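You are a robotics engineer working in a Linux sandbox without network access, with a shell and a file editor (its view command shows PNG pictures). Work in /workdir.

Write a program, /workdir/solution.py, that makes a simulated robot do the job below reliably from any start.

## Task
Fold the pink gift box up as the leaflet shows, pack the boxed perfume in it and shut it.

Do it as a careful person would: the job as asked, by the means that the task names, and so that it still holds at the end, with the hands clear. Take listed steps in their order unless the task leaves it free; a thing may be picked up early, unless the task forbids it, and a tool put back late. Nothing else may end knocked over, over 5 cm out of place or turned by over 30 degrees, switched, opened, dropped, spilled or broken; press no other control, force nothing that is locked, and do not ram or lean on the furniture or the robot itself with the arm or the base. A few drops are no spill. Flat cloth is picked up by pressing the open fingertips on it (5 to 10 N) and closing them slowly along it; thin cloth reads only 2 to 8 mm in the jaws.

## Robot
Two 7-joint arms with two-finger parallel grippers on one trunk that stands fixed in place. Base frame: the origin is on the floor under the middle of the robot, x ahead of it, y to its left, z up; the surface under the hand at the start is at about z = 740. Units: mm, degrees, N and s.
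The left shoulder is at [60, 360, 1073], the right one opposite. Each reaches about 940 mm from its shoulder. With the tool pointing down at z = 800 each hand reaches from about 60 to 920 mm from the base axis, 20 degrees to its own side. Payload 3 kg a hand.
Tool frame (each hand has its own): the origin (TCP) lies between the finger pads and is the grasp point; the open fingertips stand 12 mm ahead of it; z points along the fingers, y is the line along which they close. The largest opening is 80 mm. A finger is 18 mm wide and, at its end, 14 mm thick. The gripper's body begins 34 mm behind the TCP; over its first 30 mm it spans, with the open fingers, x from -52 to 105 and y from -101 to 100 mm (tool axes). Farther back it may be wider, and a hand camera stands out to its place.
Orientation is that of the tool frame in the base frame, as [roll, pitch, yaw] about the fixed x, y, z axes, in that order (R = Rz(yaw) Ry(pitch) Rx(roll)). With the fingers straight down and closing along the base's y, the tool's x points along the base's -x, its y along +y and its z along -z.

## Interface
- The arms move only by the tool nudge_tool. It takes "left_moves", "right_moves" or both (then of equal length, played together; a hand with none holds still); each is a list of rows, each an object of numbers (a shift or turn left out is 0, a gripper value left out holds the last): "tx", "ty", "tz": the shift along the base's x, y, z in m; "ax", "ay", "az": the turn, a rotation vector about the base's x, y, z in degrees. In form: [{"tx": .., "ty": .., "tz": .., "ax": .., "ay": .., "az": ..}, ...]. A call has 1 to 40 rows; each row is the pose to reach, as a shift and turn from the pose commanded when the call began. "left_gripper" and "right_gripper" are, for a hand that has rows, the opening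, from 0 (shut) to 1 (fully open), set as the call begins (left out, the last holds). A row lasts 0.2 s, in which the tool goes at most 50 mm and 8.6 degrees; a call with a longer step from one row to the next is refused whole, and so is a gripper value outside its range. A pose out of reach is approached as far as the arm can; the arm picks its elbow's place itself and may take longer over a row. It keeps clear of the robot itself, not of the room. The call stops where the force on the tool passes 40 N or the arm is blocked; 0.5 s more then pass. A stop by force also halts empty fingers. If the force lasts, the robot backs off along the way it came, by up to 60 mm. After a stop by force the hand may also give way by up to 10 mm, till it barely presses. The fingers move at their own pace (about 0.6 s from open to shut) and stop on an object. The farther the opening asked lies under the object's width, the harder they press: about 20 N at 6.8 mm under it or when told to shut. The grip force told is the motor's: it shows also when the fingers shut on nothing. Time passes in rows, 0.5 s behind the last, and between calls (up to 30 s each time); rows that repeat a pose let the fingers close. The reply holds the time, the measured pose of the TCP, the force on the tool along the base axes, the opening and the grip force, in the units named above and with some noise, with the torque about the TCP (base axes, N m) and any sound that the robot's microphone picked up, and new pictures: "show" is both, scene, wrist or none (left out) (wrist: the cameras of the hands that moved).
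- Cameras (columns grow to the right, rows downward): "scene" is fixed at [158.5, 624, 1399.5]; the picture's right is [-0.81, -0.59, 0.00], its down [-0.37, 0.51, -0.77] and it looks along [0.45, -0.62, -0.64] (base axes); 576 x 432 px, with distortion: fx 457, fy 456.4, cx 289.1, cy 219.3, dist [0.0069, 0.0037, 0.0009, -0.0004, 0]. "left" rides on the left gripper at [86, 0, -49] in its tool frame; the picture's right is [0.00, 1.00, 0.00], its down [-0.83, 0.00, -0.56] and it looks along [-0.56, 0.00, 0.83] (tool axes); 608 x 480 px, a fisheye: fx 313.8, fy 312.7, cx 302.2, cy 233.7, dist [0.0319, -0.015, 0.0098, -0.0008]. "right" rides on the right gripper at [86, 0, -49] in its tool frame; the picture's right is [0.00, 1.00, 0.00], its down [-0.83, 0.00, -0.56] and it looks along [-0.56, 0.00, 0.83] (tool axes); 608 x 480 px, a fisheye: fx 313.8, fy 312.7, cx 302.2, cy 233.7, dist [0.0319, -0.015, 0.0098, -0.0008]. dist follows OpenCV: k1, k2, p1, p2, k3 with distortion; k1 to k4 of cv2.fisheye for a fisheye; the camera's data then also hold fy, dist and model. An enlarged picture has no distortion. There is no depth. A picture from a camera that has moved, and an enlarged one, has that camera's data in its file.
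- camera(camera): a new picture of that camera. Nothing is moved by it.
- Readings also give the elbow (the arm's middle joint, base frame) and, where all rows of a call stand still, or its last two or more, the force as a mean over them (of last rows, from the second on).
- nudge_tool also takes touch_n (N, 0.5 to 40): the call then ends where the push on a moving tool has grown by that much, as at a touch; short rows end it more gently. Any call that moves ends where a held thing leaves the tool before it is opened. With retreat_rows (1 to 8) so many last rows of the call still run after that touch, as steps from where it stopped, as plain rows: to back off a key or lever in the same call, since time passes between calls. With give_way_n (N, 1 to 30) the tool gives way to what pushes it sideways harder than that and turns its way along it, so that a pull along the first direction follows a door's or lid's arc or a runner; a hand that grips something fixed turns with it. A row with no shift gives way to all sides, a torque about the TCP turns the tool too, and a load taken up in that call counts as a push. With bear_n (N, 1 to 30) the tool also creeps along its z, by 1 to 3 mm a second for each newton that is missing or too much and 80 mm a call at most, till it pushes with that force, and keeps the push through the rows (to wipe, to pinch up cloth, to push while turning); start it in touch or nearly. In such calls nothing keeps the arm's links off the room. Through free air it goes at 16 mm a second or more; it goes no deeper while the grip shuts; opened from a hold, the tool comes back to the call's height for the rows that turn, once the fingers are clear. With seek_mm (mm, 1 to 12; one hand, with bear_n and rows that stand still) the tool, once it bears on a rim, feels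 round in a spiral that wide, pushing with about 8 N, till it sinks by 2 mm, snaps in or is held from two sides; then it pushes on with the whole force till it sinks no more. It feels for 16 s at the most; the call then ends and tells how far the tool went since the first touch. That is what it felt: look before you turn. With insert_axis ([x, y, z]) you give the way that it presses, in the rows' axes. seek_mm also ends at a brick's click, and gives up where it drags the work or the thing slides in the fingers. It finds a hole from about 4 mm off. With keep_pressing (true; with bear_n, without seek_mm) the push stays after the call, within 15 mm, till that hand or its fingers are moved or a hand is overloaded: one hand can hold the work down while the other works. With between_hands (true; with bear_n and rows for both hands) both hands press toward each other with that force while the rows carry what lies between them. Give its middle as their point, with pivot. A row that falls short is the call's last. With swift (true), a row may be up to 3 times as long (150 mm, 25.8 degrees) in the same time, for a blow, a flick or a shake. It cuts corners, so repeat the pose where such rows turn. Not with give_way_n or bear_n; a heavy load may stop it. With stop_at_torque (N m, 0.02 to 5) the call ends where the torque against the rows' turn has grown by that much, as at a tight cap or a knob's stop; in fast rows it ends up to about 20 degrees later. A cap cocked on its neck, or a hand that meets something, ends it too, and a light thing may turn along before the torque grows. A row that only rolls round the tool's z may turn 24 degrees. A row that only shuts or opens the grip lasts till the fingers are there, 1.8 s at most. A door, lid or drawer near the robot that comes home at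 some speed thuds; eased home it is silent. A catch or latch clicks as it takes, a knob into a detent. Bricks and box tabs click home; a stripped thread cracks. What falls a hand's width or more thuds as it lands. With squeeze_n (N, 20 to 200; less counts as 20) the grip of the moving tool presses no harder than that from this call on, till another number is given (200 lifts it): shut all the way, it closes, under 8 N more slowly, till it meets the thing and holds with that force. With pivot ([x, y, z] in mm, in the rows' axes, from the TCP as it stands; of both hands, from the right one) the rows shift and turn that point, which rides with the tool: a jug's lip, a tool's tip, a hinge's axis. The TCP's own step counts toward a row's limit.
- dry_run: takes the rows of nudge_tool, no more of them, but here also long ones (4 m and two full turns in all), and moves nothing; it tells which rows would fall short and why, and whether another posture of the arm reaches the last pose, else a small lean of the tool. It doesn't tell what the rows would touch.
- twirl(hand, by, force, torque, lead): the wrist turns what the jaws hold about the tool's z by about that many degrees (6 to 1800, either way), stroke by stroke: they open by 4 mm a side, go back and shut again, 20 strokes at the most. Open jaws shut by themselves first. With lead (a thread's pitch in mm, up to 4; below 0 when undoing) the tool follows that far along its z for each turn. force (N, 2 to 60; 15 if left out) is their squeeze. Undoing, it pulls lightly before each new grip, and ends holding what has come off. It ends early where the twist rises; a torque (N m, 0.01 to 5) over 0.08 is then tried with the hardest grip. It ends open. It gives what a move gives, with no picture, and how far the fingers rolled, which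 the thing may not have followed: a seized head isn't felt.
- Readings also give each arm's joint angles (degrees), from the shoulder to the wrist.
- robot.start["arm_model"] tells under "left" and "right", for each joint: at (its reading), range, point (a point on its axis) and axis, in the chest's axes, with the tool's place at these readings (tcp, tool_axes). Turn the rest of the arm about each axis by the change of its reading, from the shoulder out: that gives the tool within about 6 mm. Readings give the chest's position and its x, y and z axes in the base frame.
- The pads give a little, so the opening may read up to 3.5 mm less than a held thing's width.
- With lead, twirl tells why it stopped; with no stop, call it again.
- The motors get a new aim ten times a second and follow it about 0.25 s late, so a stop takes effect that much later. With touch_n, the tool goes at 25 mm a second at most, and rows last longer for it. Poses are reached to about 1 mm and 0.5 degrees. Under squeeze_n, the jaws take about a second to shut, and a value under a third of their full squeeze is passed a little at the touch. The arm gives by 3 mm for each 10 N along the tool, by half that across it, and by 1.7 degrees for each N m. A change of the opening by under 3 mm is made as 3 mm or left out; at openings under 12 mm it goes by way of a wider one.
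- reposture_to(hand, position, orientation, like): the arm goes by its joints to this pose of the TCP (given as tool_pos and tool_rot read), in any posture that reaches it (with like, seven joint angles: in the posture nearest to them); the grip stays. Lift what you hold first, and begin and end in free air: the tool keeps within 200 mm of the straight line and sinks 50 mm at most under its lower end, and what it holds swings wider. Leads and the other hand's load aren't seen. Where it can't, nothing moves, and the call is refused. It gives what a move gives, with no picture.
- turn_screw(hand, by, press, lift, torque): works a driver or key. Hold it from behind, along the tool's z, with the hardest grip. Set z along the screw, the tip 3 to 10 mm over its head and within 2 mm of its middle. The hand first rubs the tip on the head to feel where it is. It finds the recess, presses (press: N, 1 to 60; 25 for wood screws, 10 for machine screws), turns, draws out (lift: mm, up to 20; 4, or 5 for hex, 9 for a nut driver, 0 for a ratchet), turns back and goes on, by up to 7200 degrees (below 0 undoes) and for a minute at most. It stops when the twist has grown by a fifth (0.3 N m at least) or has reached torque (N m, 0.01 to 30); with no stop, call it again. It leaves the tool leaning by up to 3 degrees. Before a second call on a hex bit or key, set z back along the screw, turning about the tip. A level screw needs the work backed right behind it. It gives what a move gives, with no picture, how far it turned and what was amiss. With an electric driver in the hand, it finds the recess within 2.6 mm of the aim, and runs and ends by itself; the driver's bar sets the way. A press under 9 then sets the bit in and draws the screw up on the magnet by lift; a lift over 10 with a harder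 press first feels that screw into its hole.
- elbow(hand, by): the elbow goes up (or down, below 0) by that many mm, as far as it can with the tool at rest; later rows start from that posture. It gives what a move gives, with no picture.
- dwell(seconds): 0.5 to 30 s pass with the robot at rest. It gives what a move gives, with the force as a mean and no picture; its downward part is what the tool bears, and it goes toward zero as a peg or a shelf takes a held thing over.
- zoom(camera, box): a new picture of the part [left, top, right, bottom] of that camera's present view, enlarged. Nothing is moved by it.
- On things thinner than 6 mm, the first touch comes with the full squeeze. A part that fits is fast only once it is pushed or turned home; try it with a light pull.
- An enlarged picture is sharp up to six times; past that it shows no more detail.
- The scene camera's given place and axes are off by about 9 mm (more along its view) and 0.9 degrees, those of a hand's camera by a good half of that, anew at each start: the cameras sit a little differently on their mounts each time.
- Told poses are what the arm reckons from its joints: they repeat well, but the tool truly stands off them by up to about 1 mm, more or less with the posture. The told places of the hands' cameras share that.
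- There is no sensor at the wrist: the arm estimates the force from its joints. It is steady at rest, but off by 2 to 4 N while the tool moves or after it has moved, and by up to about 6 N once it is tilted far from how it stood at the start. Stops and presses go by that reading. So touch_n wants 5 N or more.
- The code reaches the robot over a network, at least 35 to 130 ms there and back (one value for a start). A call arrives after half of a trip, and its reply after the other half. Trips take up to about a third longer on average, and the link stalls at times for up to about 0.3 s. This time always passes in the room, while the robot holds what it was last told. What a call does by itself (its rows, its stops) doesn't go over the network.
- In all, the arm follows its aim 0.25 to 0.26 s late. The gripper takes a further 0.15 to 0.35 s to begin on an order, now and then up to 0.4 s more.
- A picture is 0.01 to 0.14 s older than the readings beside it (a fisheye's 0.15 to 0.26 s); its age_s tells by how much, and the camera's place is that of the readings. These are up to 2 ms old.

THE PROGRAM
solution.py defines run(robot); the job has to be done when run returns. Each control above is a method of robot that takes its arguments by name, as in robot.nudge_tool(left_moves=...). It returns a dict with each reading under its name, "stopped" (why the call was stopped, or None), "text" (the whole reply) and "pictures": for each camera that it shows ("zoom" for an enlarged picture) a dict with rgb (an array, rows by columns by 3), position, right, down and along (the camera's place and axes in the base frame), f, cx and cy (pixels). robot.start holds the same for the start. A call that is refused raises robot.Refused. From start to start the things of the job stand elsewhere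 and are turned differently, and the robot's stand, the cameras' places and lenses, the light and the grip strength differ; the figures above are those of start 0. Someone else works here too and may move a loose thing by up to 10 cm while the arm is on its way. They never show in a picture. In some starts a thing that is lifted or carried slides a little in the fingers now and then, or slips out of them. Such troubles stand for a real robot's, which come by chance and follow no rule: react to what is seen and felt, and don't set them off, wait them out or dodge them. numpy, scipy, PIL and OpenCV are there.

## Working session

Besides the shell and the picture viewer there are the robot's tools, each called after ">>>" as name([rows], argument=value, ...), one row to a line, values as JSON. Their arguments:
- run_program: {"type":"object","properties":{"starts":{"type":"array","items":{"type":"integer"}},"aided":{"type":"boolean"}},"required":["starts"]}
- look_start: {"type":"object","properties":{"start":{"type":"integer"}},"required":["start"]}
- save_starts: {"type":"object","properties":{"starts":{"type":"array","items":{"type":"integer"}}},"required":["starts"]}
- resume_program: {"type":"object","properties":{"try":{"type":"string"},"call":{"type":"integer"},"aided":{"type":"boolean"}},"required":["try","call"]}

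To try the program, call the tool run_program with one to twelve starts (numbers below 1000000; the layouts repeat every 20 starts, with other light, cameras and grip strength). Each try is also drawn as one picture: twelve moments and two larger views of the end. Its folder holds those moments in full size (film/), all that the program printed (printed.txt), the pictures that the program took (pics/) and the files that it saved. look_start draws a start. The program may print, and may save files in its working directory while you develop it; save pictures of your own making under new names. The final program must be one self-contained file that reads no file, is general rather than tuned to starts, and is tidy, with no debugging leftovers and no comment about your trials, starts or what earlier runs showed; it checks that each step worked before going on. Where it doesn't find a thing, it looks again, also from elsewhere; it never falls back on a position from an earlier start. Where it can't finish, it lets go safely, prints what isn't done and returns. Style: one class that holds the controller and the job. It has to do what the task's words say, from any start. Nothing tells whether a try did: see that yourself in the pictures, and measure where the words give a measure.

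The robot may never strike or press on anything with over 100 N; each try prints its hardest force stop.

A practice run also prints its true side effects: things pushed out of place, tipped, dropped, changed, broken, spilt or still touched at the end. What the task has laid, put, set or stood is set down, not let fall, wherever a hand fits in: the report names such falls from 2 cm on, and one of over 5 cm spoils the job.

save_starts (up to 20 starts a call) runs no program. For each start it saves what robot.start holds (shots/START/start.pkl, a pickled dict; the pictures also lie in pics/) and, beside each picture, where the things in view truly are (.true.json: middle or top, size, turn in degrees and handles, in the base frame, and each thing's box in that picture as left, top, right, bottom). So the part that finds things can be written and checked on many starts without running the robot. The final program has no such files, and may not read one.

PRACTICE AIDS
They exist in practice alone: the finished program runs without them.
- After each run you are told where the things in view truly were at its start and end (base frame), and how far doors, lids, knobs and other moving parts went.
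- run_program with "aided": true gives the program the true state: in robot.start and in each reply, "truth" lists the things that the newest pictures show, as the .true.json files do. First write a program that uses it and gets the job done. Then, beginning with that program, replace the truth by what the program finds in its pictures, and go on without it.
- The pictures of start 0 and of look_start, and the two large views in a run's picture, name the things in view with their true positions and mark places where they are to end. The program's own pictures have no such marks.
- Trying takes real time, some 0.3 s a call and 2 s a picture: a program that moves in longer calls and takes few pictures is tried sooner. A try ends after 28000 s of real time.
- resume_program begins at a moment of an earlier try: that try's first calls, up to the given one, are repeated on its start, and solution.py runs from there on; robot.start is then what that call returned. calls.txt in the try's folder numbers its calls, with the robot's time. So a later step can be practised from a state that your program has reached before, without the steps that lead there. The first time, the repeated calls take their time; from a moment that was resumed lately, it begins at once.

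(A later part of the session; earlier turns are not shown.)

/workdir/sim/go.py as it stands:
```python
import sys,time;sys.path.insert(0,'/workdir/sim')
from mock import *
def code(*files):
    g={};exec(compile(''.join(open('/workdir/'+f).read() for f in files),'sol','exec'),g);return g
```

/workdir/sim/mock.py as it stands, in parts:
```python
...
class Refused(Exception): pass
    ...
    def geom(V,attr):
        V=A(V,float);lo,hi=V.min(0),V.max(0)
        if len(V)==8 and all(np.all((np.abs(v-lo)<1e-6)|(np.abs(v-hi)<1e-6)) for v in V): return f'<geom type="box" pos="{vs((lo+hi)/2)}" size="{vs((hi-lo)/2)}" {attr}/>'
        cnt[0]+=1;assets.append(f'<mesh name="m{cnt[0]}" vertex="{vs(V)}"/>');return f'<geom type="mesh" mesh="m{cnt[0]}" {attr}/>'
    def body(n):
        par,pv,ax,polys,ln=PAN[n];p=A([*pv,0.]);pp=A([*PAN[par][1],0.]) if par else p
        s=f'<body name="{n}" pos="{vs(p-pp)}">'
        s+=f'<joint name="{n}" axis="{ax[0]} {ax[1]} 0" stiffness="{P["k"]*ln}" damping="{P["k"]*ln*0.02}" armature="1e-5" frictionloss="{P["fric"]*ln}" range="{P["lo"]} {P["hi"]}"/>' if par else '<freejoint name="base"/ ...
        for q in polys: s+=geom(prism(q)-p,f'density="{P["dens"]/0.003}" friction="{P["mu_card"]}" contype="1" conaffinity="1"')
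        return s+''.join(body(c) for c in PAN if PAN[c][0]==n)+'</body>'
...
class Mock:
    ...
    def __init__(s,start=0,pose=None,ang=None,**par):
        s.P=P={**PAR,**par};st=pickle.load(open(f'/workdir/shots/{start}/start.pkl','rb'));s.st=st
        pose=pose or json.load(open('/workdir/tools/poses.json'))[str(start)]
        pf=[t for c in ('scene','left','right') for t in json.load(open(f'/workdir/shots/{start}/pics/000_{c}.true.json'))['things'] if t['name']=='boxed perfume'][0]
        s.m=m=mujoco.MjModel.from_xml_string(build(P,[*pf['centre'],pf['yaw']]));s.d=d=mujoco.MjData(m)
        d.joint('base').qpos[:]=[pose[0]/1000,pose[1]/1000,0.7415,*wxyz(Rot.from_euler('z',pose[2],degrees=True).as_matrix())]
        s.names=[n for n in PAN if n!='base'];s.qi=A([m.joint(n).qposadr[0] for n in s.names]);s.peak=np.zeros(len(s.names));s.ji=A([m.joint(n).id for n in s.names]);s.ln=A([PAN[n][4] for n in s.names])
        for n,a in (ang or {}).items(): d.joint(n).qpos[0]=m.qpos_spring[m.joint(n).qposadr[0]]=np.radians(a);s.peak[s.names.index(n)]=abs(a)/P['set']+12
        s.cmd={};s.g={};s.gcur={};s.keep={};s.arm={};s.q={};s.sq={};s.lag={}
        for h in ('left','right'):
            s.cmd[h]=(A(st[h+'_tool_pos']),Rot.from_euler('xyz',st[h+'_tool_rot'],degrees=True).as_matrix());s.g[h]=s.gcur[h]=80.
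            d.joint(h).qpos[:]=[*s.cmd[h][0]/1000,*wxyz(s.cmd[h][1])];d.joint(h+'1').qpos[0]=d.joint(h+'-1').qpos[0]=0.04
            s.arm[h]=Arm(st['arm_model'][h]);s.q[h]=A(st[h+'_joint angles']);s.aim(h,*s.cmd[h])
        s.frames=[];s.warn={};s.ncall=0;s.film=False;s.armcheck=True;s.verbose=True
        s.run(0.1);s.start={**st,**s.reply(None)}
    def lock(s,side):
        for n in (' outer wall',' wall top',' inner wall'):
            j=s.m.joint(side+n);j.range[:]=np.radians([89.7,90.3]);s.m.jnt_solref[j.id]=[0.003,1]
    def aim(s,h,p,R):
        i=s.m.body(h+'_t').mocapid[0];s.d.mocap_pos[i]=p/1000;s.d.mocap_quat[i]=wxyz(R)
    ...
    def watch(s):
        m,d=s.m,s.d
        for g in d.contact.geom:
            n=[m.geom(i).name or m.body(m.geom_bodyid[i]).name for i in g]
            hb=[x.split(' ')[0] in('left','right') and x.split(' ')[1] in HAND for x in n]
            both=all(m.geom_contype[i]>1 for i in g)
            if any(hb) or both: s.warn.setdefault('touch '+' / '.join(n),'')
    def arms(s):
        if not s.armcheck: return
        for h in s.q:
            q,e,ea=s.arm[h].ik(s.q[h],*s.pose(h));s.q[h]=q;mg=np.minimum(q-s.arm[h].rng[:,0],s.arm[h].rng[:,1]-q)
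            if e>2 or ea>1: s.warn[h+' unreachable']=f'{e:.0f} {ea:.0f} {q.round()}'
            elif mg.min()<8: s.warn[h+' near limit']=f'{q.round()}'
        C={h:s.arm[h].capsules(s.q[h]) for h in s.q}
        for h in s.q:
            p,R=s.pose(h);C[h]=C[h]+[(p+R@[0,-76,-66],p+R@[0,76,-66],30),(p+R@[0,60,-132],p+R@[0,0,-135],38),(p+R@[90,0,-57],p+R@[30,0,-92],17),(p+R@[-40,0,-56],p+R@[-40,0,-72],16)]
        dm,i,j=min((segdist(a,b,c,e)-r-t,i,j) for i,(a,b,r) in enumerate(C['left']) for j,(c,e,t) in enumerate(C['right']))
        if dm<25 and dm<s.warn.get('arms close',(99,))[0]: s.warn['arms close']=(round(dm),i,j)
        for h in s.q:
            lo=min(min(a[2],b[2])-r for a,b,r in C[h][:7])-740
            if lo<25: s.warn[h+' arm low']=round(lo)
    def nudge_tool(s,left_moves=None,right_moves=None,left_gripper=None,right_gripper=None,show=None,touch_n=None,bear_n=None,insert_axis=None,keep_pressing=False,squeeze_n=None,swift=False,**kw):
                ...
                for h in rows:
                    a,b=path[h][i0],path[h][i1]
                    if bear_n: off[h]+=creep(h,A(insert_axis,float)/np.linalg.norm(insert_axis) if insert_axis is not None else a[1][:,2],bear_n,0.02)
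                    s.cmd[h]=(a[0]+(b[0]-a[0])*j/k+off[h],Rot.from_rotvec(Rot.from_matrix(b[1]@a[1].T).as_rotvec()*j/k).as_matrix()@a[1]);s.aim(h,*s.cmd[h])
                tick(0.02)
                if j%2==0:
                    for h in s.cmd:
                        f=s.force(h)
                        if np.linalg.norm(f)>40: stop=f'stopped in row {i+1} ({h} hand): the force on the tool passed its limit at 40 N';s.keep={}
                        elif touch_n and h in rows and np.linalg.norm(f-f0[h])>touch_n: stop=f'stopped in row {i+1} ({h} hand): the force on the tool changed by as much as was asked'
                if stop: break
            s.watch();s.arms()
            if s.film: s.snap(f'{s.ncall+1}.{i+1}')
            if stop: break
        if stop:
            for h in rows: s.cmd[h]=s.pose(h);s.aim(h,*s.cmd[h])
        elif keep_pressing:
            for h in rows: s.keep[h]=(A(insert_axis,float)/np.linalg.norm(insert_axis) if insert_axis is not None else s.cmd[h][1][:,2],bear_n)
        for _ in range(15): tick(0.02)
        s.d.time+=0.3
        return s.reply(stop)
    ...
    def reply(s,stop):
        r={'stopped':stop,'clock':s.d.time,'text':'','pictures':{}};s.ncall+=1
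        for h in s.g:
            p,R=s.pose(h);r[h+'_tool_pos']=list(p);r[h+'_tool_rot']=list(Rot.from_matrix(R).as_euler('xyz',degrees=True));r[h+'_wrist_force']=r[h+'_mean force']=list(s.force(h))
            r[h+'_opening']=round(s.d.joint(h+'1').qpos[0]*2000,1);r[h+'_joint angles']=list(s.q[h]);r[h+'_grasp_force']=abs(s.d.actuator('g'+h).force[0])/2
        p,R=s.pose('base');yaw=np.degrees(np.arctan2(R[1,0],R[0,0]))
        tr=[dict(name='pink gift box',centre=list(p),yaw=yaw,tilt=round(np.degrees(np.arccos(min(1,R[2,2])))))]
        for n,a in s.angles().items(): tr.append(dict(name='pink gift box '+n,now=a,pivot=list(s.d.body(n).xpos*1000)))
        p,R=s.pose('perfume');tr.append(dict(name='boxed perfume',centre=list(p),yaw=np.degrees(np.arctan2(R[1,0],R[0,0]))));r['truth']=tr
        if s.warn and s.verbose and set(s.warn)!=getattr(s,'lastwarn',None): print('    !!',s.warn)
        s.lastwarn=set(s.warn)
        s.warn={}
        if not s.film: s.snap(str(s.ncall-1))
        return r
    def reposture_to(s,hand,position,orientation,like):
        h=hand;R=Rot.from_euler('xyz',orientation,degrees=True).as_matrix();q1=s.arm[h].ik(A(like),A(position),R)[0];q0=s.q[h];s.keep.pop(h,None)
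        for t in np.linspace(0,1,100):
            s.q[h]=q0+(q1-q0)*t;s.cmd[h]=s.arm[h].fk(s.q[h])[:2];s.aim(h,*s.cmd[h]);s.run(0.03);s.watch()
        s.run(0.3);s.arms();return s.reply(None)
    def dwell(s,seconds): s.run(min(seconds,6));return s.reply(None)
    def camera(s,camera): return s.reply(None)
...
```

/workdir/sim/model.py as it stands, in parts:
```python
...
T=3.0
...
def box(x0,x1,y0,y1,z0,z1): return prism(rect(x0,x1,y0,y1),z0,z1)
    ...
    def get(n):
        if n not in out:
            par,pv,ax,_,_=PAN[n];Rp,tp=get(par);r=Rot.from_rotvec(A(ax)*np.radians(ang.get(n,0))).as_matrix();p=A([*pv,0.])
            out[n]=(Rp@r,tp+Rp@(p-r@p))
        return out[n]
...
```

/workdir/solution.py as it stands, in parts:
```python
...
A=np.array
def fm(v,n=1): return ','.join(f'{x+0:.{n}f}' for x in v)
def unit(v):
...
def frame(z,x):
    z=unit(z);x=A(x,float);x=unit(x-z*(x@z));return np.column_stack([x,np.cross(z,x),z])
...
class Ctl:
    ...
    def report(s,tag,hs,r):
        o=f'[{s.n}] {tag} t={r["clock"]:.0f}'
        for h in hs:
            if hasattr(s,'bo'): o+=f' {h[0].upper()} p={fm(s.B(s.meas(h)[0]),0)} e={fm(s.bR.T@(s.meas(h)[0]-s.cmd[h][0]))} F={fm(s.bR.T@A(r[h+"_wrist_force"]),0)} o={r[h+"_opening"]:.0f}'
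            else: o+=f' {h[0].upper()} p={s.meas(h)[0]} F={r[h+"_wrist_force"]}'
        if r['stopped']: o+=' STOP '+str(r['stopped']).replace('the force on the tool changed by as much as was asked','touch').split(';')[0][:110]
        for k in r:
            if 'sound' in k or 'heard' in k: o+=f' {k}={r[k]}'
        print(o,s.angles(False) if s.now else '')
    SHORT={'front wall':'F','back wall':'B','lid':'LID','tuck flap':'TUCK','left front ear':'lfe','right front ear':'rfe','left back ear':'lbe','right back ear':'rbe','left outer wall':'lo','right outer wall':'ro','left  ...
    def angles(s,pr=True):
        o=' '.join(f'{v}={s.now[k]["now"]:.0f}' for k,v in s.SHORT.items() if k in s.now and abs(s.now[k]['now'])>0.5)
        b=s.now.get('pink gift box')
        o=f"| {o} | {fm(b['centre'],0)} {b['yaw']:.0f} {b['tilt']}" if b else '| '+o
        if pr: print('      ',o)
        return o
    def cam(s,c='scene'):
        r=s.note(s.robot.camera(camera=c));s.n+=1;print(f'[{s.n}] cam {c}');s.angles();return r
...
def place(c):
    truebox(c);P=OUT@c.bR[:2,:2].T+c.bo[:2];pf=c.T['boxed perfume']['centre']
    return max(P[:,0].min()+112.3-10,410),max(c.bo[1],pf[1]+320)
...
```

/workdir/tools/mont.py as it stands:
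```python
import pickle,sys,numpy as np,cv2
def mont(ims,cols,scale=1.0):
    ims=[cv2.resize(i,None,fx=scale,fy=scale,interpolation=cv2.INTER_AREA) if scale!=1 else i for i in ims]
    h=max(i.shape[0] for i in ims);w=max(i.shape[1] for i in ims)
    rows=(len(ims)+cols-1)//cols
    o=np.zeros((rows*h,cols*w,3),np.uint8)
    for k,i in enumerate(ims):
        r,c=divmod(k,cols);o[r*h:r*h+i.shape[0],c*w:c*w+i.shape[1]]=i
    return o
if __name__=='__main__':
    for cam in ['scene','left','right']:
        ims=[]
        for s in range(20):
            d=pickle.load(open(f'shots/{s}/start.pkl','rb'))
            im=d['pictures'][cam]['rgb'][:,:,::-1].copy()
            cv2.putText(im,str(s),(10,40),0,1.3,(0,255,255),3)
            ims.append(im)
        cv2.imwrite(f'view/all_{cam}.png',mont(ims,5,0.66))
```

View /workdir/view/a.png

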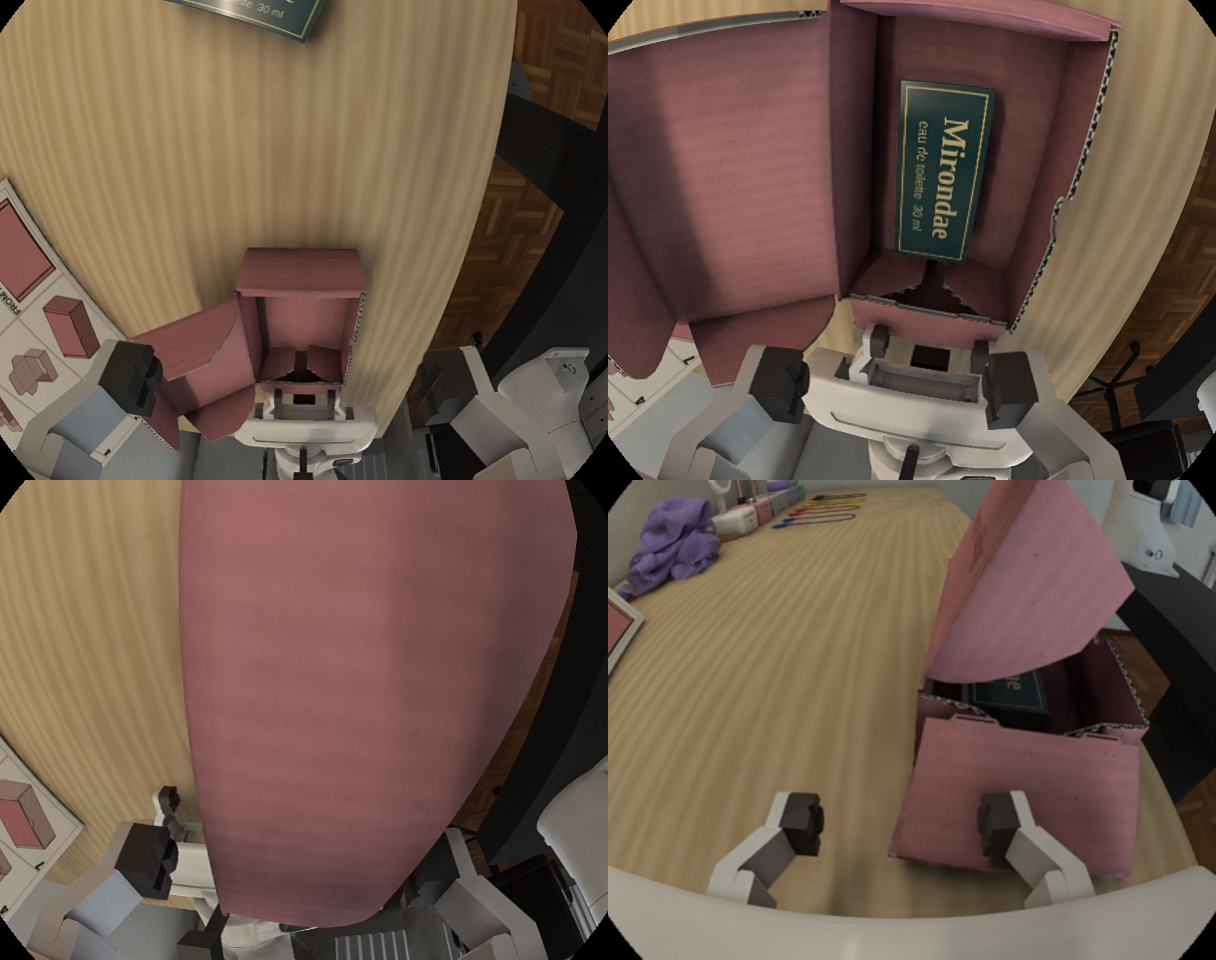

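```bash
cd /workdir; for r in 027 028 029; do echo == $r; tail -n 11 runs/${r}_start0/printed.txt | sed -e 's/ e=[^ ]*//g; s/ t=[0-9]*//; s/ LID=[-0-9]*//; s/ TUCK=[-0-9]*//' | cut -c1-190; done; tail -n 16 runs/028_start0/solution.py | cut -c1-250
```

```text
== 027
[67] down R p=75,-0,64 F=1,0,5 o=48 | F=90 B=82 lfe=84 rfe=90 lbe=83 rbe=90 ro=90 rt=75 ri=35 | 525,156,741 -87 0
[68] 40 R p=71,-0,63 F=2,1,2 o=41 | F=90 B=82 lfe=84 rfe=89 lbe=83 rbe=89 ro=89 rt=79 ri=31 | 525,156,742 -87 0
[69] low R p=71,0,32 F=-2,1,2 o=41 | F=90 B=83 lfe=84 rfe=89 lbe=83 rbe=89 ro=89 rt=86 ri=58 | 525,156,742 -87 0
[70] 32 R p=75,-0,33 F=1,-2,1 o=31 | F=90 B=83 lfe=84 rfe=89 lbe=83 rbe=90 ro=89 rt=87 ri=66 | 525,156,742 -87 0
[71] 24 R p=78,0,33 F=-0,0,1 o=26 | F=90 B=84 lfe=84 rfe=89 lbe=83 rbe=89 lo=1 ro=89 rt=88 ri=71 | 525,156,742 -87 0
[72] 17 R p=82,-0,32 F=-2,-3,-1 o=18 | F=90 B=84 lfe=84 rfe=89 lbe=83 rbe=89 lo=1 ro=89 rt=81 ri=87 | 525,155,741 -87 0
[73] 11 R p=86,-0,32 F=1,-4,0 o=10 STOP stopped in row 3 (right hand): the held thing left the tool | F=90 B=84 lfe=84 rfe=90 lbe=83 rbe=90 lo=1 ro=90 rt=70 ri=108 | 525,155,741 -87 0
[74] squeeze R p=86,0,32 F=2,0,1 o=9 | F=90 B=84 lfe=84 rfe=90 lbe=83 rbe=90 lo=1 ro=90 rt=69 ri=111 | 525,155,742 -87 0
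[75] dwell L p=-51,-54,39 F=-1,-1,14 o=3 R p=86,0,32 F=2,-0,1 o=9 | F=90 B=84 lfe=84 rfe=90 lbe=83 rbe=90 lo=1 ro=90 rt=69 ri=111 | 525,155,742 -87 0
[76] open R p=85,-0,32 F=0,-1,1 o=24 | F=90 B=84 lfe=84 rfe=89 lbe=83 rbe=89 lo=1 ro=89 rt=69 ri=99 | 525,155,742 -87 0
[77] out R p=85,-0,92 F=-0,1,0 o=24 | F=90 B=83 lfe=84 rfe=86 lbe=83 rbe=84 lo=1 ro=51 rt=48 ri=64 | 525,155,742 -87 0
== 028
       | F=90 B=87 lfe=84 rfe=90 lbe=83 rbe=90 lo=1 ro=90 rt=80 ri=100 | 525,155,741 -87 0
[5] loosen R p=84,0,28 F=1,2,3 o=12 | F=90 B=88 lfe=84 rfe=90 lbe=83 rbe=90 lo=1 ro=90 rt=80 ri=99 | 525,156,742 -87 0
      []
[6] bear R p=83,0,26 F=5,-3,26 o=13 | F=90 B=88 lfe=84 rfe=90 lbe=83 rbe=90 lo=1 ro=90 rt=90 ri=91 | 525,156,741 -87 0
      []
[7] squeeze R p=85,0,27 F=7,-4,23 o=10 | F=90 B=88 lfe=84 rfe=90 lbe=83 rbe=90 lo=1 ro=90 rt=91 ri=90 | 525,156,741 -87 0
      []
[8] open R p=85,0,27 F=1,-0,10 o=24 | F=90 B=88 lfe=84 rfe=90 lbe=83 rbe=90 lo=1 ro=90 rt=91 ri=90 | 525,156,741 -87 0
      []
  OFF right [ 0.4 -1.9 -9.9] 1 
[9] out R p=87,0,82 F=-1,-1,-0 o=24 | F=90 B=88 lfe=84 rfe=90 lbe=83 rbe=89 lo=1 ro=90 rt=90 ri=90 | 525,156,742 -87 0
== 029
    def mv(c,h,path,g=None,**kw): return c.go(**{h:path,G[h]:g},**kw)
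                                         ~~~~^^^^^^^^^^^^^^^^^^^^^^^^
  File "solution.py", line 68, in go
    r=s.note(s.robot.nudge_tool(**a));s.n+=1
             ~~~~~~~~~~~~~~~~~~^^^^^
           ~~~~~~~~~~~~^^
Refused: 35 is not a number from 1 to 30
    T=lambda g,z:c.at([s*(90.5-g/2),0,z],R)
    mv(c,h,[T(40,50)]*3,40,tag='40');mv(c,h,[T(40,z) for z in (40,30,20)],tag='low')
    for g in (32,24,17,11): mv(c,h,[T(g,20)]*3,g,tag=str(g))
    mv(c,h,[T(11,20)]*6,0,squeeze_n=30,tag='squeeze');c.dwell(3)
    mv(c,h,[T(11,20)]*4,24,tag='open');mv(c,h,c.up(h,60),tag='out',show='wrist')
def run(robot):
    c=Ctl(robot);truebox(c);h=R_;s=1;R=hand(-90)
    T=lambda g,z:c.at([s*(90.5-g/2),0,z],R)
    def tx(r): print('    ',r['text'].split('clock')[0][:200],[k for k in r if k not in robot.start])
    for n in (10,18,28):
        tx(mv(c,h,[c.cmd[h]]*8,bear_n=n,tag=f'bear {n}'))
    r=c.cam('right');robot.zoom(camera='right',box=[200,250,400,480])
    tx(mv(c,h,[c.cmd[h]]*4,12,tag='loosen'))
    tx(mv(c,h,[c.cmd[h]]*10,bear_n=25,tag=f'bear'))
    tx(mv(c,h,[c.cmd[h]]*6,0,squeeze_n=60,tag='squeeze'))
    tx(mv(c,h,[T(11,20)]*4,24,tag='open'));mv(c,h,c.up(h,60),tag='out',show='wrist')
```

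```bash
mkdir -p /workdir/src; cd /workdir/src; cat > a_head.py <<'EOF'
"""Folds the pink gift box, packs the boxed perfume in it and shuts it.

Lengths are in mm and angles in degrees. The work is planned in the box's frame: its origin is on
the table under the middle of the box's floor, x runs along the front wall to the right, y runs
toward the lid and z up. A side is -1 (left) or 1 (right), for a hand as for a part of the box.
"""
from functools import partial

import cv2
import numpy as np
from scipy.spatial.transform import Rotation

LEFT, RIGHT = -1, 1
SIDES = {LEFT: 'left', RIGHT: 'right'}
TABLE_Z = 740.0
SQUARE = -90.0                  # the box's yaw when its front wall faces the robot
WORK_PLACE = (500.0, 70.0)      # where both arms get round the box best
TRIES = 3

TIP = 12.0                      # from the TCP to the fingertips
EDGE = 8.7                      # half a finger's width
BACK = 13.5                     # from a finger's pad to its back

CARD = 3.0
FLOOR_Y = 54.0                  # creases of the front and back wall
WALL_X = 88.3                   # creases of the outer side walls
RIM = 59.4                      # height of the creases on top of the walls
LID = 104.7
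PERFUME = (105.0, 45.0, 32.0)

EAR = [(85, 57), (131, 57), (135, 61), (135, 94), (110, 107.5), (85, 109.5)]
WING = [(77, 114.5), (87, 116), (97, 122), (107, 133), (116, 146), (124, 160), (124, 194), (77, 210)]
FLAP = [(72, 216.6), (72, 247), (70, 256), (63, 264), (52, 268)]

# Each panel of the flat blank: the panel it hangs on, a point and the axis of its crease, its outline.
PANELS = {
    'floor': (None, (0, 0), (0, 0), [(-88.3, -54), (88.3, -54), (88.3, 54), (-88.3, 54)]),
    'front wall': ('floor', (0, -54), (-1, 0), [(-85, -112.3), (85, -112.3), (85, -54), (-85, -54)]),
    'back wall': ('floor', (0, 54), (1, 0), [(-85, 54), (85, 54), (85, 111.9), (-85, 111.9)]),
    'lid': ('back wall', (0, 111.9), (1, 0), [(-77, 111.9), (77, 111.9), (77, 216.6), (-77, 216.6)]),
    'tuck flap': ('lid', (0, 216.6), (1, 0), FLAP + [(-x, y) for x, y in FLAP[::-1]]),
    **{f'{word} {name}': (parent.format(word), (side * crease, 0), (0, -side),
                          [(side * x, y) for x, y in outline[::side]])
       for side, word in SIDES.items() for name, parent, crease, outline in (
           ('front ear', 'front wall', 85, [(x, -y) for x, y in EAR[::-1]]),
           ('back ear', 'back wall', 85, EAR),
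           ('outer wall', 'floor', 88.3, [(88.3, -55), (146.3, -55), (146.3, 55), (88.3, 55)]),
           ('wall top', '{} outer wall', 146.3, [(146.3, -51), (153, -51), (153, 51), (146.3, 51)]),
           ('inner wall', '{} wall top', 153, [(153, -51), (209, -48), (209, 48), (153, 51)]),
           ('lid wing', 'lid', 77, WING))},
}


def sin(angle):
    return np.sin(np.radians(angle))


def cos(angle):
    return np.cos(np.radians(angle))


def unit(vector):
    return np.asarray(vector, float) / np.linalg.norm(vector, axis=-1, keepdims=True)


def turn(vector):
    """The matrix of a rotation vector."""
    return Rotation.from_rotvec(vector, degrees=True).as_matrix()


def turn_between(start, end):
    return Rotation.from_matrix(end @ start.T).as_rotvec(degrees=True)


def hand(heading=-90, lean=0, toward=0):
    """Axes of a hand that points down, its camera toward `heading`, its wrist leaning `toward`."""
    down = np.array([[cos(heading), sin(heading), 0], [sin(heading), -cos(heading), 0], [0, 0, -1]])
    return turn([-lean * sin(toward), lean * cos(toward), 0]) @ down


def outward(side):
    """The heading that leads away from the box on that side."""
    return 90 * side - 90


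class GiftBoxPacker:
    """A step raises InterruptedError where it has to be broken off; it is then tried again."""

    def __init__(self, robot):
        self.robot = robot
        self.reading = robot.start
        self.aim = {side: self.measured(side) for side in SIDES}
        self.holds = {}
        self.place = np.array([*WORK_PLACE, SQUARE])
        self.angles = dict.fromkeys(PANELS, 0.0)
        self.mounts = {side: np.zeros(6) for side in SIDES}
        self.perfume = None
        self.bench = None
        self.parking = None

EOF
cat > b_job.py <<'EOF'
    # ------------------------------------------------------------------ the job

    def run(self):
        steps = [('find the blank and the perfume', self.survey),
                 ('set the perfume aside', self.park_perfume),
                 ('lay the blank square', self.square_blank),
                 ('lift the walls off the table', self.lift_walls),
                 ('fold the front wall up', self.fold_front_wall),
                 ('fold the back wall up', self.fold_back_wall),
                 ('bring the box to the work place', self.bring_to_work_place)]
        for side, word in SIDES.items():
            steps += [(f'fold the {word} back ear in', partial(self.fold_back_ear, side)),
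                      (f'fold the {word} front ear in', partial(self.fold_front_ear, side))]
        steps += [(f'lock the {SIDES[side]} wall', partial(self.fold_side_wall, side)) for side in (RIGHT, LEFT)]
        steps += [(f'fold the {SIDES[side]} lid wing', partial(self.fold_wing, side)) for side in (LEFT, RIGHT)]
        steps += [('fold the tuck flap', self.fold_flap),
                  ('pack the perfume', self.pack_perfume),
                  ('shut the lid', self.shut_lid)]
        for index, (_, step) in enumerate(steps):
            if not any(self.attempt(step, again) for again in range(TRIES)):
                self.let_go()
                print('Not done:', '; '.join(name for name, _ in steps[index:]))
                return
        print('The perfume is packed and the box is shut.')

    def attempt(self, step, again):
        """Tries a step once and tells whether it was seen to have worked."""
        try:
            if again and self.bench is not None:
                self.look_again()
            return step()
        except (InterruptedError, self.robot.Refused) as reason:
            print('Broken off:', reason)
            self.let_go()
            return False

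    def park_perfume(self):
        """Sets the perfume down beyond the room that the right hand needs for folding."""
        x, y, yaw = self.perfume[:3]
        if y + PERFUME[0] / 2 * abs(sin(yaw)) < self.parking[1] + PERFUME[0] / 2 + 5 and x > 420:
            return True
        self.grasp_perfume(6)
        height = self.aim[RIGHT][0][2]
        axes = turn([0, 0, SQUARE]) @ hand(0)
        self.go(RIGHT, [self.shifted(RIGHT, z=9), (np.array([*self.parking, height + 9]), axes)], step=25)
        self.go(RIGHT, [self.shifted(RIGHT, z=-9)], step=4)
        self.grip(RIGHT, 70)
        self.go(RIGHT, [self.shifted(RIGHT, z=130)])
        self.perfume[:3] = *self.parking, SQUARE
        return self.look_for_perfume() and np.linalg.norm(self.perfume[:2] - self.parking) < 25

    def square_blank(self):
        for _ in range(TRIES):
            before = self.place.copy()
            heading = -90 + (SQUARE - self.place[2]) / 2
            beside = np.array([max(self.place[0], 440), max(self.place[1], self.bench[1]) + 290, TABLE_Z + 240])
            self.go(LEFT, [(beside, turn([0, 0, SQUARE]) @ hand(-165))])
            self.fly(RIGHT, [self.at([0, 30, 130], hand(heading))], 80)
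            self.look(SIDES, lost=True)
            if np.linalg.norm(self.place - before) < 10:
                break
        self.press(RIGHT, [0, 30], hand(heading), 'floor', force=18)
        self.drag(RIGHT, self.bench)
        self.release(RIGHT)
        self.stand_by(LEFT, RIGHT)
        self.look(SIDES, lost=True)
        return self.is_at(self.bench)

    def lift_walls(self):
        """Creases the front and the back wall so that they stand off the table."""
        self.tip_blank_up()
        if self.angles['front wall'] < 13:
            self.release(RIGHT)
            return False
        self.lift_back_wall()
        self.stand_by(LEFT, RIGHT)
        self.look(SIDES, {'front wall': (0, 60), 'back wall': (0, 70)})
        return self.angles['front wall'] > 18 and self.angles['back wall'] > 28

    def tip_blank_up(self):
        """Pins the front wall and swings the rest up, by the friction of a finger on the flap's edge."""
        def edge(x, angle, z=0.0):
            point = [x, 286 * cos(angle) - FLOOR_Y, table + z + 286 * sin(angle)]
            return self.at(point, hand(), (0, -15 - BACK, TIP))

        table = 0.0
        self.move({LEFT: [self.at([-170, 200, 130], hand())], RIGHT: [self.at([10, -86, 70], hand())]},
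                  {LEFT: 30, RIGHT: 80}, free=True)
        self.press(RIGHT, [10, -86], hand(), 'front wall')
        if self.angles['front wall'] < 22:
            self.go(LEFT, [edge(-83, 0, z) for z in (60, 15, 5, 1, -2)])
            table = np.clip(self.measured(LEFT)[0][2] - TIP - TABLE_Z, -1.5, 1.5) + 0.4
            self.go(LEFT, [edge(x, 0) for x in (-83, -77, -73, -69.5, -66.5, -64)])
            arc = [edge(np.interp(angle, [0, 20, 45, 80], [-64, -59, -58, -61]), angle)
                   for angle in (1, 2.5, 5, 8, 12, 16, 20, *np.linspace(26, 74, 9))]
            self.go(LEFT, arc)
            self.wait(3)
            self.go(LEFT, arc[:6:-1] + [edge(-100, 26)])
        self.fly(LEFT, [self.at([-200, 200, 170], hand(-90, 35, 180))], 80)
        self.look([LEFT], {'front wall': (0, 45)}, resting='front wall')

    def lift_back_wall(self):
        """Gets a finger under the flap of the tipped blank, pins the floor and swings the flap up."""
        def under(x, y, z):
            return self.at([x, y, z], hand(-90, 60, 180), (EDGE, 40, -6.5))

        def swung(angle, x=-58):
            return under(x, FLOOR_Y + 190 * cos(angle), 190 * sin(angle))

        tilt = self.angles['front wall'] - 4
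        y, z = 294 * cos(tilt) - FLOOR_Y, max(294 * sin(tilt), 55)
        self.go(LEFT, [under(-175, y, z + 45), under(-150, y, z), under(-58, y, z)])
        self.release(RIGHT)
        self.press(RIGHT, [30, -22], hand(-90, 15, -90), 'floor', force=20, touch=(6, 0, TIP))
        self.go(LEFT, [swung(angle) for angle in np.linspace(28, 100, 9)])
        self.wait(2)
        self.go(LEFT, [swung(angle) for angle in np.linspace(100, 38, 6)] + [swung(38, -160)])
        self.release(RIGHT)
        self.angles.update({'front wall': 29, 'back wall': 45})

    def fold_front_wall(self):
        """Card springs back, so every crease is bent far past its place and held there a while."""
        def push(angle, gap=0):
            y, z = self.wall_face(angle, 58.3 if angle <= 90 else 48)
            return self.at([5, -y - gap, max(z - 10.3 * (angle <= 90), 5)], hand(), (-EDGE, 0, TIP))

        self.hold_panel(RIGHT)
        start = min(self.angles['front wall'] - 5, 80)
        self.fly(LEFT, [self.above(push(start, 10), 110), push(start, 10)], 50)
        self.go(LEFT, [push(angle) for angle in (*np.linspace(start, 90, 9), *np.linspace(96, 149, 9))])
        self.wait(5)
        self.go(LEFT, [push(angle) for angle in np.linspace(149, 65, 6)] + [self.above(push(65), 130)])
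        self.stand_by(LEFT)
        self.look([LEFT], {'front wall': (0, 110)})
        return self.angles['front wall'] > 74

    def fold_back_wall(self):
        """Pushes the lid upright by the flap, then slides down it on to the back wall."""
        def behind(y, z):
            return self.at([-10, y, z], hand(), (EDGE, 0, TIP))

        def push(angle, along, lean=32):
            return self.at([-10, *self.wall_face(angle, along)], hand(-90, lean, 90), (EDGE, 0, TIP))

        self.hold_panel(RIGHT)
        _, y, z = self.on_panel('tuck flap', [0, 268, -CARD / 2])
        start = min(np.degrees(np.arctan2(z, y - FLOOR_Y)), 84)
        self.fly(LEFT, [behind(y - 40, max(z + 60, 210)), behind(y + 12, z + 20), behind(y + 12, z - 15)], 0)
        self.go(LEFT, [behind(FLOOR_Y + 213 * cos(angle), 213 * sin(angle) - 13.5) for angle in np.arange(start, 86, 8)]
                + [push(95, 195, 14), push(105, 195, 28)])
        self.go(LEFT, [push(112, 170), push(118, 140), push(123, 110), push(127, 80), push(130, 60)]
                + [push(angle, 48) for angle in (133, 137, 141, 145, 149)], step=20)
        self.wait(5)
        self.go(LEFT, [push(135, 48), push(122, 60), push(115, 100), push(112, 150), push(95, 195), push(75, 205),
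                       self.at([-40, 130, 260], hand(-100, 20, 90))])
        self.stand_by(LEFT)
        self.look([LEFT], {'back wall': (0, 110)})
        return self.angles['back wall'] > 72

    def bring_to_work_place(self):
        """With the lid up the box needs less room behind it and may stand farther from the robot."""
        goal = np.array([np.clip(WORK_PLACE[0], self.bench[0], self.bench[0] + 90), self.bench[1]])
        if not self.is_at(goal):
            self.hold_panel(RIGHT)
            self.drag(RIGHT, goal)
        self.release(RIGHT)
        self.stand_by(LEFT, RIGHT, swivel=55)
        self.look(SIDES)
        return self.is_at(goal)

    def fold_back_ear(self, side):
        """The hand turns along with the ear, so that it stays clear of the lid."""
        def push(angle, along, z, twist, gap=0):
            heading = outward(side) - side * twist
            point = self.ear_face(side, 'back', angle, along, z) + gap * np.array([side * sin(twist), cos(twist), 0])
            corner = EDGE * np.clip((angle - twist + 5) / 15, 0, 1) * (angle >= twist)
            return self.at(point, hand(heading, 25 - twist / 10, heading), (-corner, -side * 25, TIP))

        ear = f'{SIDES[side]} back ear'
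        self.hold_panel(-side)
        self.stand_by(side, swivel=55)
        if self.angles['back wall'] < 76:
            self.raise_back_wall(side)
        self.fly(side, [self.above(push(-8, 100, 25, 0, 8), 90), push(-8, 85, 25, 0, 8), push(-8, 45, 13, 0, 8)], 50)
        self.go(side, [push(angle, 41, 13, 0) for angle in (-5, 10, 25, 40, 55, 62)])
        self.wait(1)
        self.go(side, [push(40, 41, 13, 0), push(20, 41, 14, 0), push(20, 41, 27, 10)]
                + [push(angle, 40, 27, angle - 10) for angle in (35, 50, 65)])
        self.go(side, [push(angle, np.interp(angle, [65, 100], [40, 36]), np.interp(angle, [90, 110], [27, 30]),
                            min(angle - 10, 90)) for angle in np.linspace(75, 150, 8)])
        self.wait(4)
        self.go(side, [push(angle, 37, 30, 90) for angle in np.linspace(150, 90, 5)] + [push(90, 37, 30, 90, 9)])
        self.go(side, [self.shifted(side, y=-20, z=45), self.at([side * 130, -80, 90], hand(-90 + 30 * side))])
        self.stand_by(side)
        self.look([side], {'back wall': (40, 110), ear: (0, 120)})
        return self.angles[ear] > 68

    def fold_front_ear(self, side):
        def push(angle, along, z, gap=0):
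            point = self.ear_face(side, 'front', angle, along, z) - [0, gap, 0]
            touch = (-EDGE, -side * (20 + np.interp(angle, [75, 105], [BACK, 0])), TIP)
            return self.at(point, hand(outward(side), 25, outward(side)), touch)

        ear = f'{SIDES[side]} front ear'
        self.hold_panel(-side)
        self.stand_by(side, swivel=55)
        self.fly(side, [push(-8, 41, z, 10) for z in (90, 30, 13)], 40)
        self.go(side, [push(angle, 41, 13) for angle in (-5, 10, 25, 40, 55, 70, 80)])
        self.wait(1)
        self.go(side, [push(55, 41, 13), push(35, 41, 14)] + [push(angle, 41, 31) for angle in (35, 50, 65, 80)]
                + [push(angle, np.interp(angle, [80, 110], [41, 34]), 31) for angle in np.linspace(90, 152, 7)])
        self.wait(4)
        self.go(side, [push(angle, 36, 31) for angle in np.linspace(152, 70, 6)] + [push(70, 36, 85)])
        self.stand_by(side)
        self.look([side], {ear: (0, 120)})
        return self.angles[ear] > 68

    def raise_back_wall(self, side):
        """Bends a back wall that has sagged forward again, by the top of the lid."""
        def behind(y, z):
            return self.at([30 * side, y, z], hand(), (EDGE, 0, TIP))

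        _, y, z = self.on_panel('tuck flap', [0, 268, -CARD / 2])
        self.fly(side, [self.at([side * 190, 110, 260], hand()), behind(y + 25, 250), behind(y + 25, z - 18)], 0)
        self.go(side, [behind(min(y, 100), 190), behind(50, 195), behind(30, 195)])
        self.wait(2)
        self.go(side, [behind(115, 195), behind(115, 255), self.at([side * 190, 90, 260], hand())])
        self.stand_by(side)
        self.look([side], {'back wall': (40, 110)})

    def fold_side_wall(self, side):
        outer, top, inner = (f'{SIDES[side]} {name}' for name in ('outer wall', 'wall top', 'inner wall'))
        if self.angles['back wall'] < 76:
            self.hold_panel(-side)
            self.raise_back_wall(side)
        self.hold_wall(-side)
        self.stand_by(side, swivel=55)
        self.raise_side_wall(side, self.angles[outer])
        self.roll_side_wall(side)
        self.stand_by(side)
        self.look([side], {(outer, top, inner): (0, 90)})
        return self.angles[outer] > 83

    def raise_side_wall(self, side, angle):
        """The hand on the front wall tips the box, so that a finger gets under the flat side wall."""
        def push(swing, tilt=0, lean=30, depth=11, along=121.5):
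            u, z = 2 * WALL_X + along * cos(swing), CARD / 2 + along * sin(swing)
            u, z = u * cos(tilt) - z * sin(tilt) - WALL_X, u * sin(tilt) + z * cos(tilt)
            point = [side * (u - depth * sin(lean)), -28 if lean else -15, z - depth * cos(lean)]
            return self.at(point, hand(-90, lean, outward(side)), (0, side * BACK, TIP))

        def tipped(tilt):
            spin = turn(self.box_axes() @ [0, -side * tilt, 0])
            return pivot + spin @ (grasp[0] - pivot), spin @ grasp[1]

        grasp, pivot = self.wall_grasp(-side), self.at([-side * WALL_X, 0, 0], hand(), (0, 0, 0))[0]
        ready = push(-5, 14, along=145)
        self.fly(side, [self.above(ready, 120)], 0)
        self.move({-side: [tipped(tilt) for tilt in (3, 7, 11, 14, 14)], side: [self.aim[side], ready]})
        self.go(side, [push(-5, 14, along=123), push(2, 14, along=123)])
        self.move({-side: [tipped(tilt) for tilt in (11, 8, 5, 2, 0, 0)],
                   side: [push(9, 11), push(16, 8), push(23, 5), push(31, 2), push(36)]})
        self.bear(-side, 15)
        self.go(side, [push(44), push(52, 0, 30, 12), push(60, 0, 30, 13)]
                + [push(swing, 0, lean, 14) for swing, lean in ((68, 24), (76, 17), (84, 9), (92, 2), (98, 0))])
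        self.wait(2)

    def roll_side_wall(self, side):
        """Rolls the inner wall over the ears between the jaws and presses its tabs home with the palm."""
        def push(u, z, opening=48):
            return self.at([side * u, 0, z], hand(), (0, side * (opening / 2 + BACK), TIP))

        def astride(opening, z):
            return self.at([side * (90.5 - opening / 2), 0, z], hand())

        self.go(side, [push(100, 102, 0), push(130, 102, 0)])
        self.go(side, [self.aim[side]] * 3 + [push(89, 105)], 48)
        self.go(side, [push(WALL_X + 1.5 * cos(angle) - along * sin(angle), RIM + along * cos(angle) + 1.5 * sin(angle))
                       for angle, along in zip(range(15, 91, 15), (47, 48, 49, 50, 51, 51))])
        self.wait(2)
        self.go(side, [push(37.3, 50)])
        self.go(side, [astride(40, z) for z in (50, 50, 50, 50, 40, 30, 20)], 40)
        for opening in (32, 24, 17, 11):
            self.go(side, [astride(opening, 20)] * 3, opening)
        self.go(side, [astride(11, 17), astride(11, 15)])
        for opening, force in ((11, 20), (11, 29), (0, 29), (13, 29), (0, 30), (13, 30), (0, 30)):
            self.go(side, [self.aim[side]] * 8, opening, bear_n=force, squeeze_n=20)
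            if 'click' in str(self.reading.get('heard')):
                break
        self.go(side, [self.aim[side]] * 10, 13, bear_n=26)
        self.grip(side, 24)
        self.fly(side, [self.shifted(side, z=75), self.shifted(side, x=side * 60, y=-20, z=130)], check=False)

    def fold_wing(self, side):
        """A level finger sweeps the wing round; the jaws then squeeze it flat on the upright lid."""
        def push(angle, along, gap=0):
            point = [side * (77 + along * cos(angle) + 1.5 * sin(angle)),
                     lid_y + gap - along * sin(angle) + 1.5 * cos(angle), 118]
            return self.at(point, self.level(side), (EDGE, -side * (20 + np.interp(angle, [75, 105], [BACK, 0])), TIP))

        def astride(opening, u=50):
            return self.at([side * u, lid_y + 2.5 - opening / 2, 118], self.level(side), (EDGE, 0, TIP))

        wing = f'{SIDES[side]} lid wing'
        if self.holds.get(-side) != 'wall':
            self.hold_rim(-side)
        self.stand_by(side, level=True)
        lid_y = self.on_panel('lid', [0, 170, 0])[1]
        self.fly(side, [push(0, 90, 12), push(0, 42, 10)], 40)
        self.go(side, [push(angle, np.interp(angle, [75, 105], [42, 33])) for angle in np.linspace(-8, 130, 22)])
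        for opening in (27, 11):
            self.go(side, [astride(opening)] * 3, opening)
        self.wait(4)
        self.go(side, [astride(27), astride(40), astride(40), astride(40), astride(40, 75), astride(40, 125)], 40)
        self.stand_by(side, level=True)
        self.look([side], {wing: (0, 130)})
        return self.angles[wing] > 86

    def fold_flap(self):
        """Holds the flap upright and carries it back, so that the lid swings open under it."""
        def pinch(back, lean=0, along=30):
            point = [0, FLOOR_Y + LID * sin(back) - along * sin(lean), RIM + LID * cos(back) + along * cos(lean)]
            return self.at(point, hand(0, lean, -90))

        self.hold_rim(LEFT)
        self.swing(RIGHT, self.at([220, 40, 290], hand(0)), 25)
        start = 90 - self.angles['back wall'] - self.angles['lid']
        lean = np.clip(self.angles['tuck flap'] - start, -10, 33)
        self.fly(RIGHT, [self.above(pinch(start, lean, 90), 265), pinch(start, lean, 90), pinch(start, lean)], 40)
        self.grip(RIGHT, 0, squeeze_n=40)
        self.go(RIGHT, [pinch(*point) for point in np.linspace((start, lean), (94, 33), 13)])
        self.wait(5)
        self.go(RIGHT, [pinch(82, 30), pinch(70, 27), pinch(58, 25)])
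        self.grip(RIGHT, 36)
        self.go(RIGHT, [self.shifted(RIGHT, y=-15, z=75)])
        self.stand_by(RIGHT)
        self.angles['tuck flap'] = 73
        self.look([RIGHT], {'lid': (-80, 20), 'tuck flap': (0, 100)})
        return self.angles['tuck flap'] > 60 and self.angles['lid'] < -35

    def pack_perfume(self):
        """The perfume travels just over the table and rises only beside the box."""
        def carried(x, z):
            return self.at([x, 2, z + 15], hand(0))

        self.hold_rim(LEFT)
        self.grasp_perfume(15)
        self.go(RIGHT, [self.shifted(RIGHT, z=9), carried(175, 9), carried(160, 45), carried(152, 72),
                        carried(0, 72), carried(0, 25)], step=25, carrying=True)
        self.go(RIGHT, [carried(0, z) for z in (15, 9, 5, CARD)], carrying=True)
        self.grip(RIGHT, 56)
        self.go(RIGHT, [self.shifted(RIGHT, z=50), self.at([0, -20, 130], hand(0))])
        self.stand_by(RIGHT, high=True)
        self.look([RIGHT], {'lid': (-90, 0)})
        self.perfume[:3] = self.place
        return self.look_for_perfume() and np.linalg.norm(self.perfume[:2] - self.place[:2]) < 20

    def shut_lid(self):
        self.hold_rim(LEFT)
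        if self.angles['lid'] < 0:
            self.raise_lid()
        self.tuck_lid()
        self.release(LEFT)
        self.stand_by(RIGHT)
        self.angles.update({'tuck flap': 90, 'left lid wing': 90, 'right lid wing': 90})
        self.wait(2)
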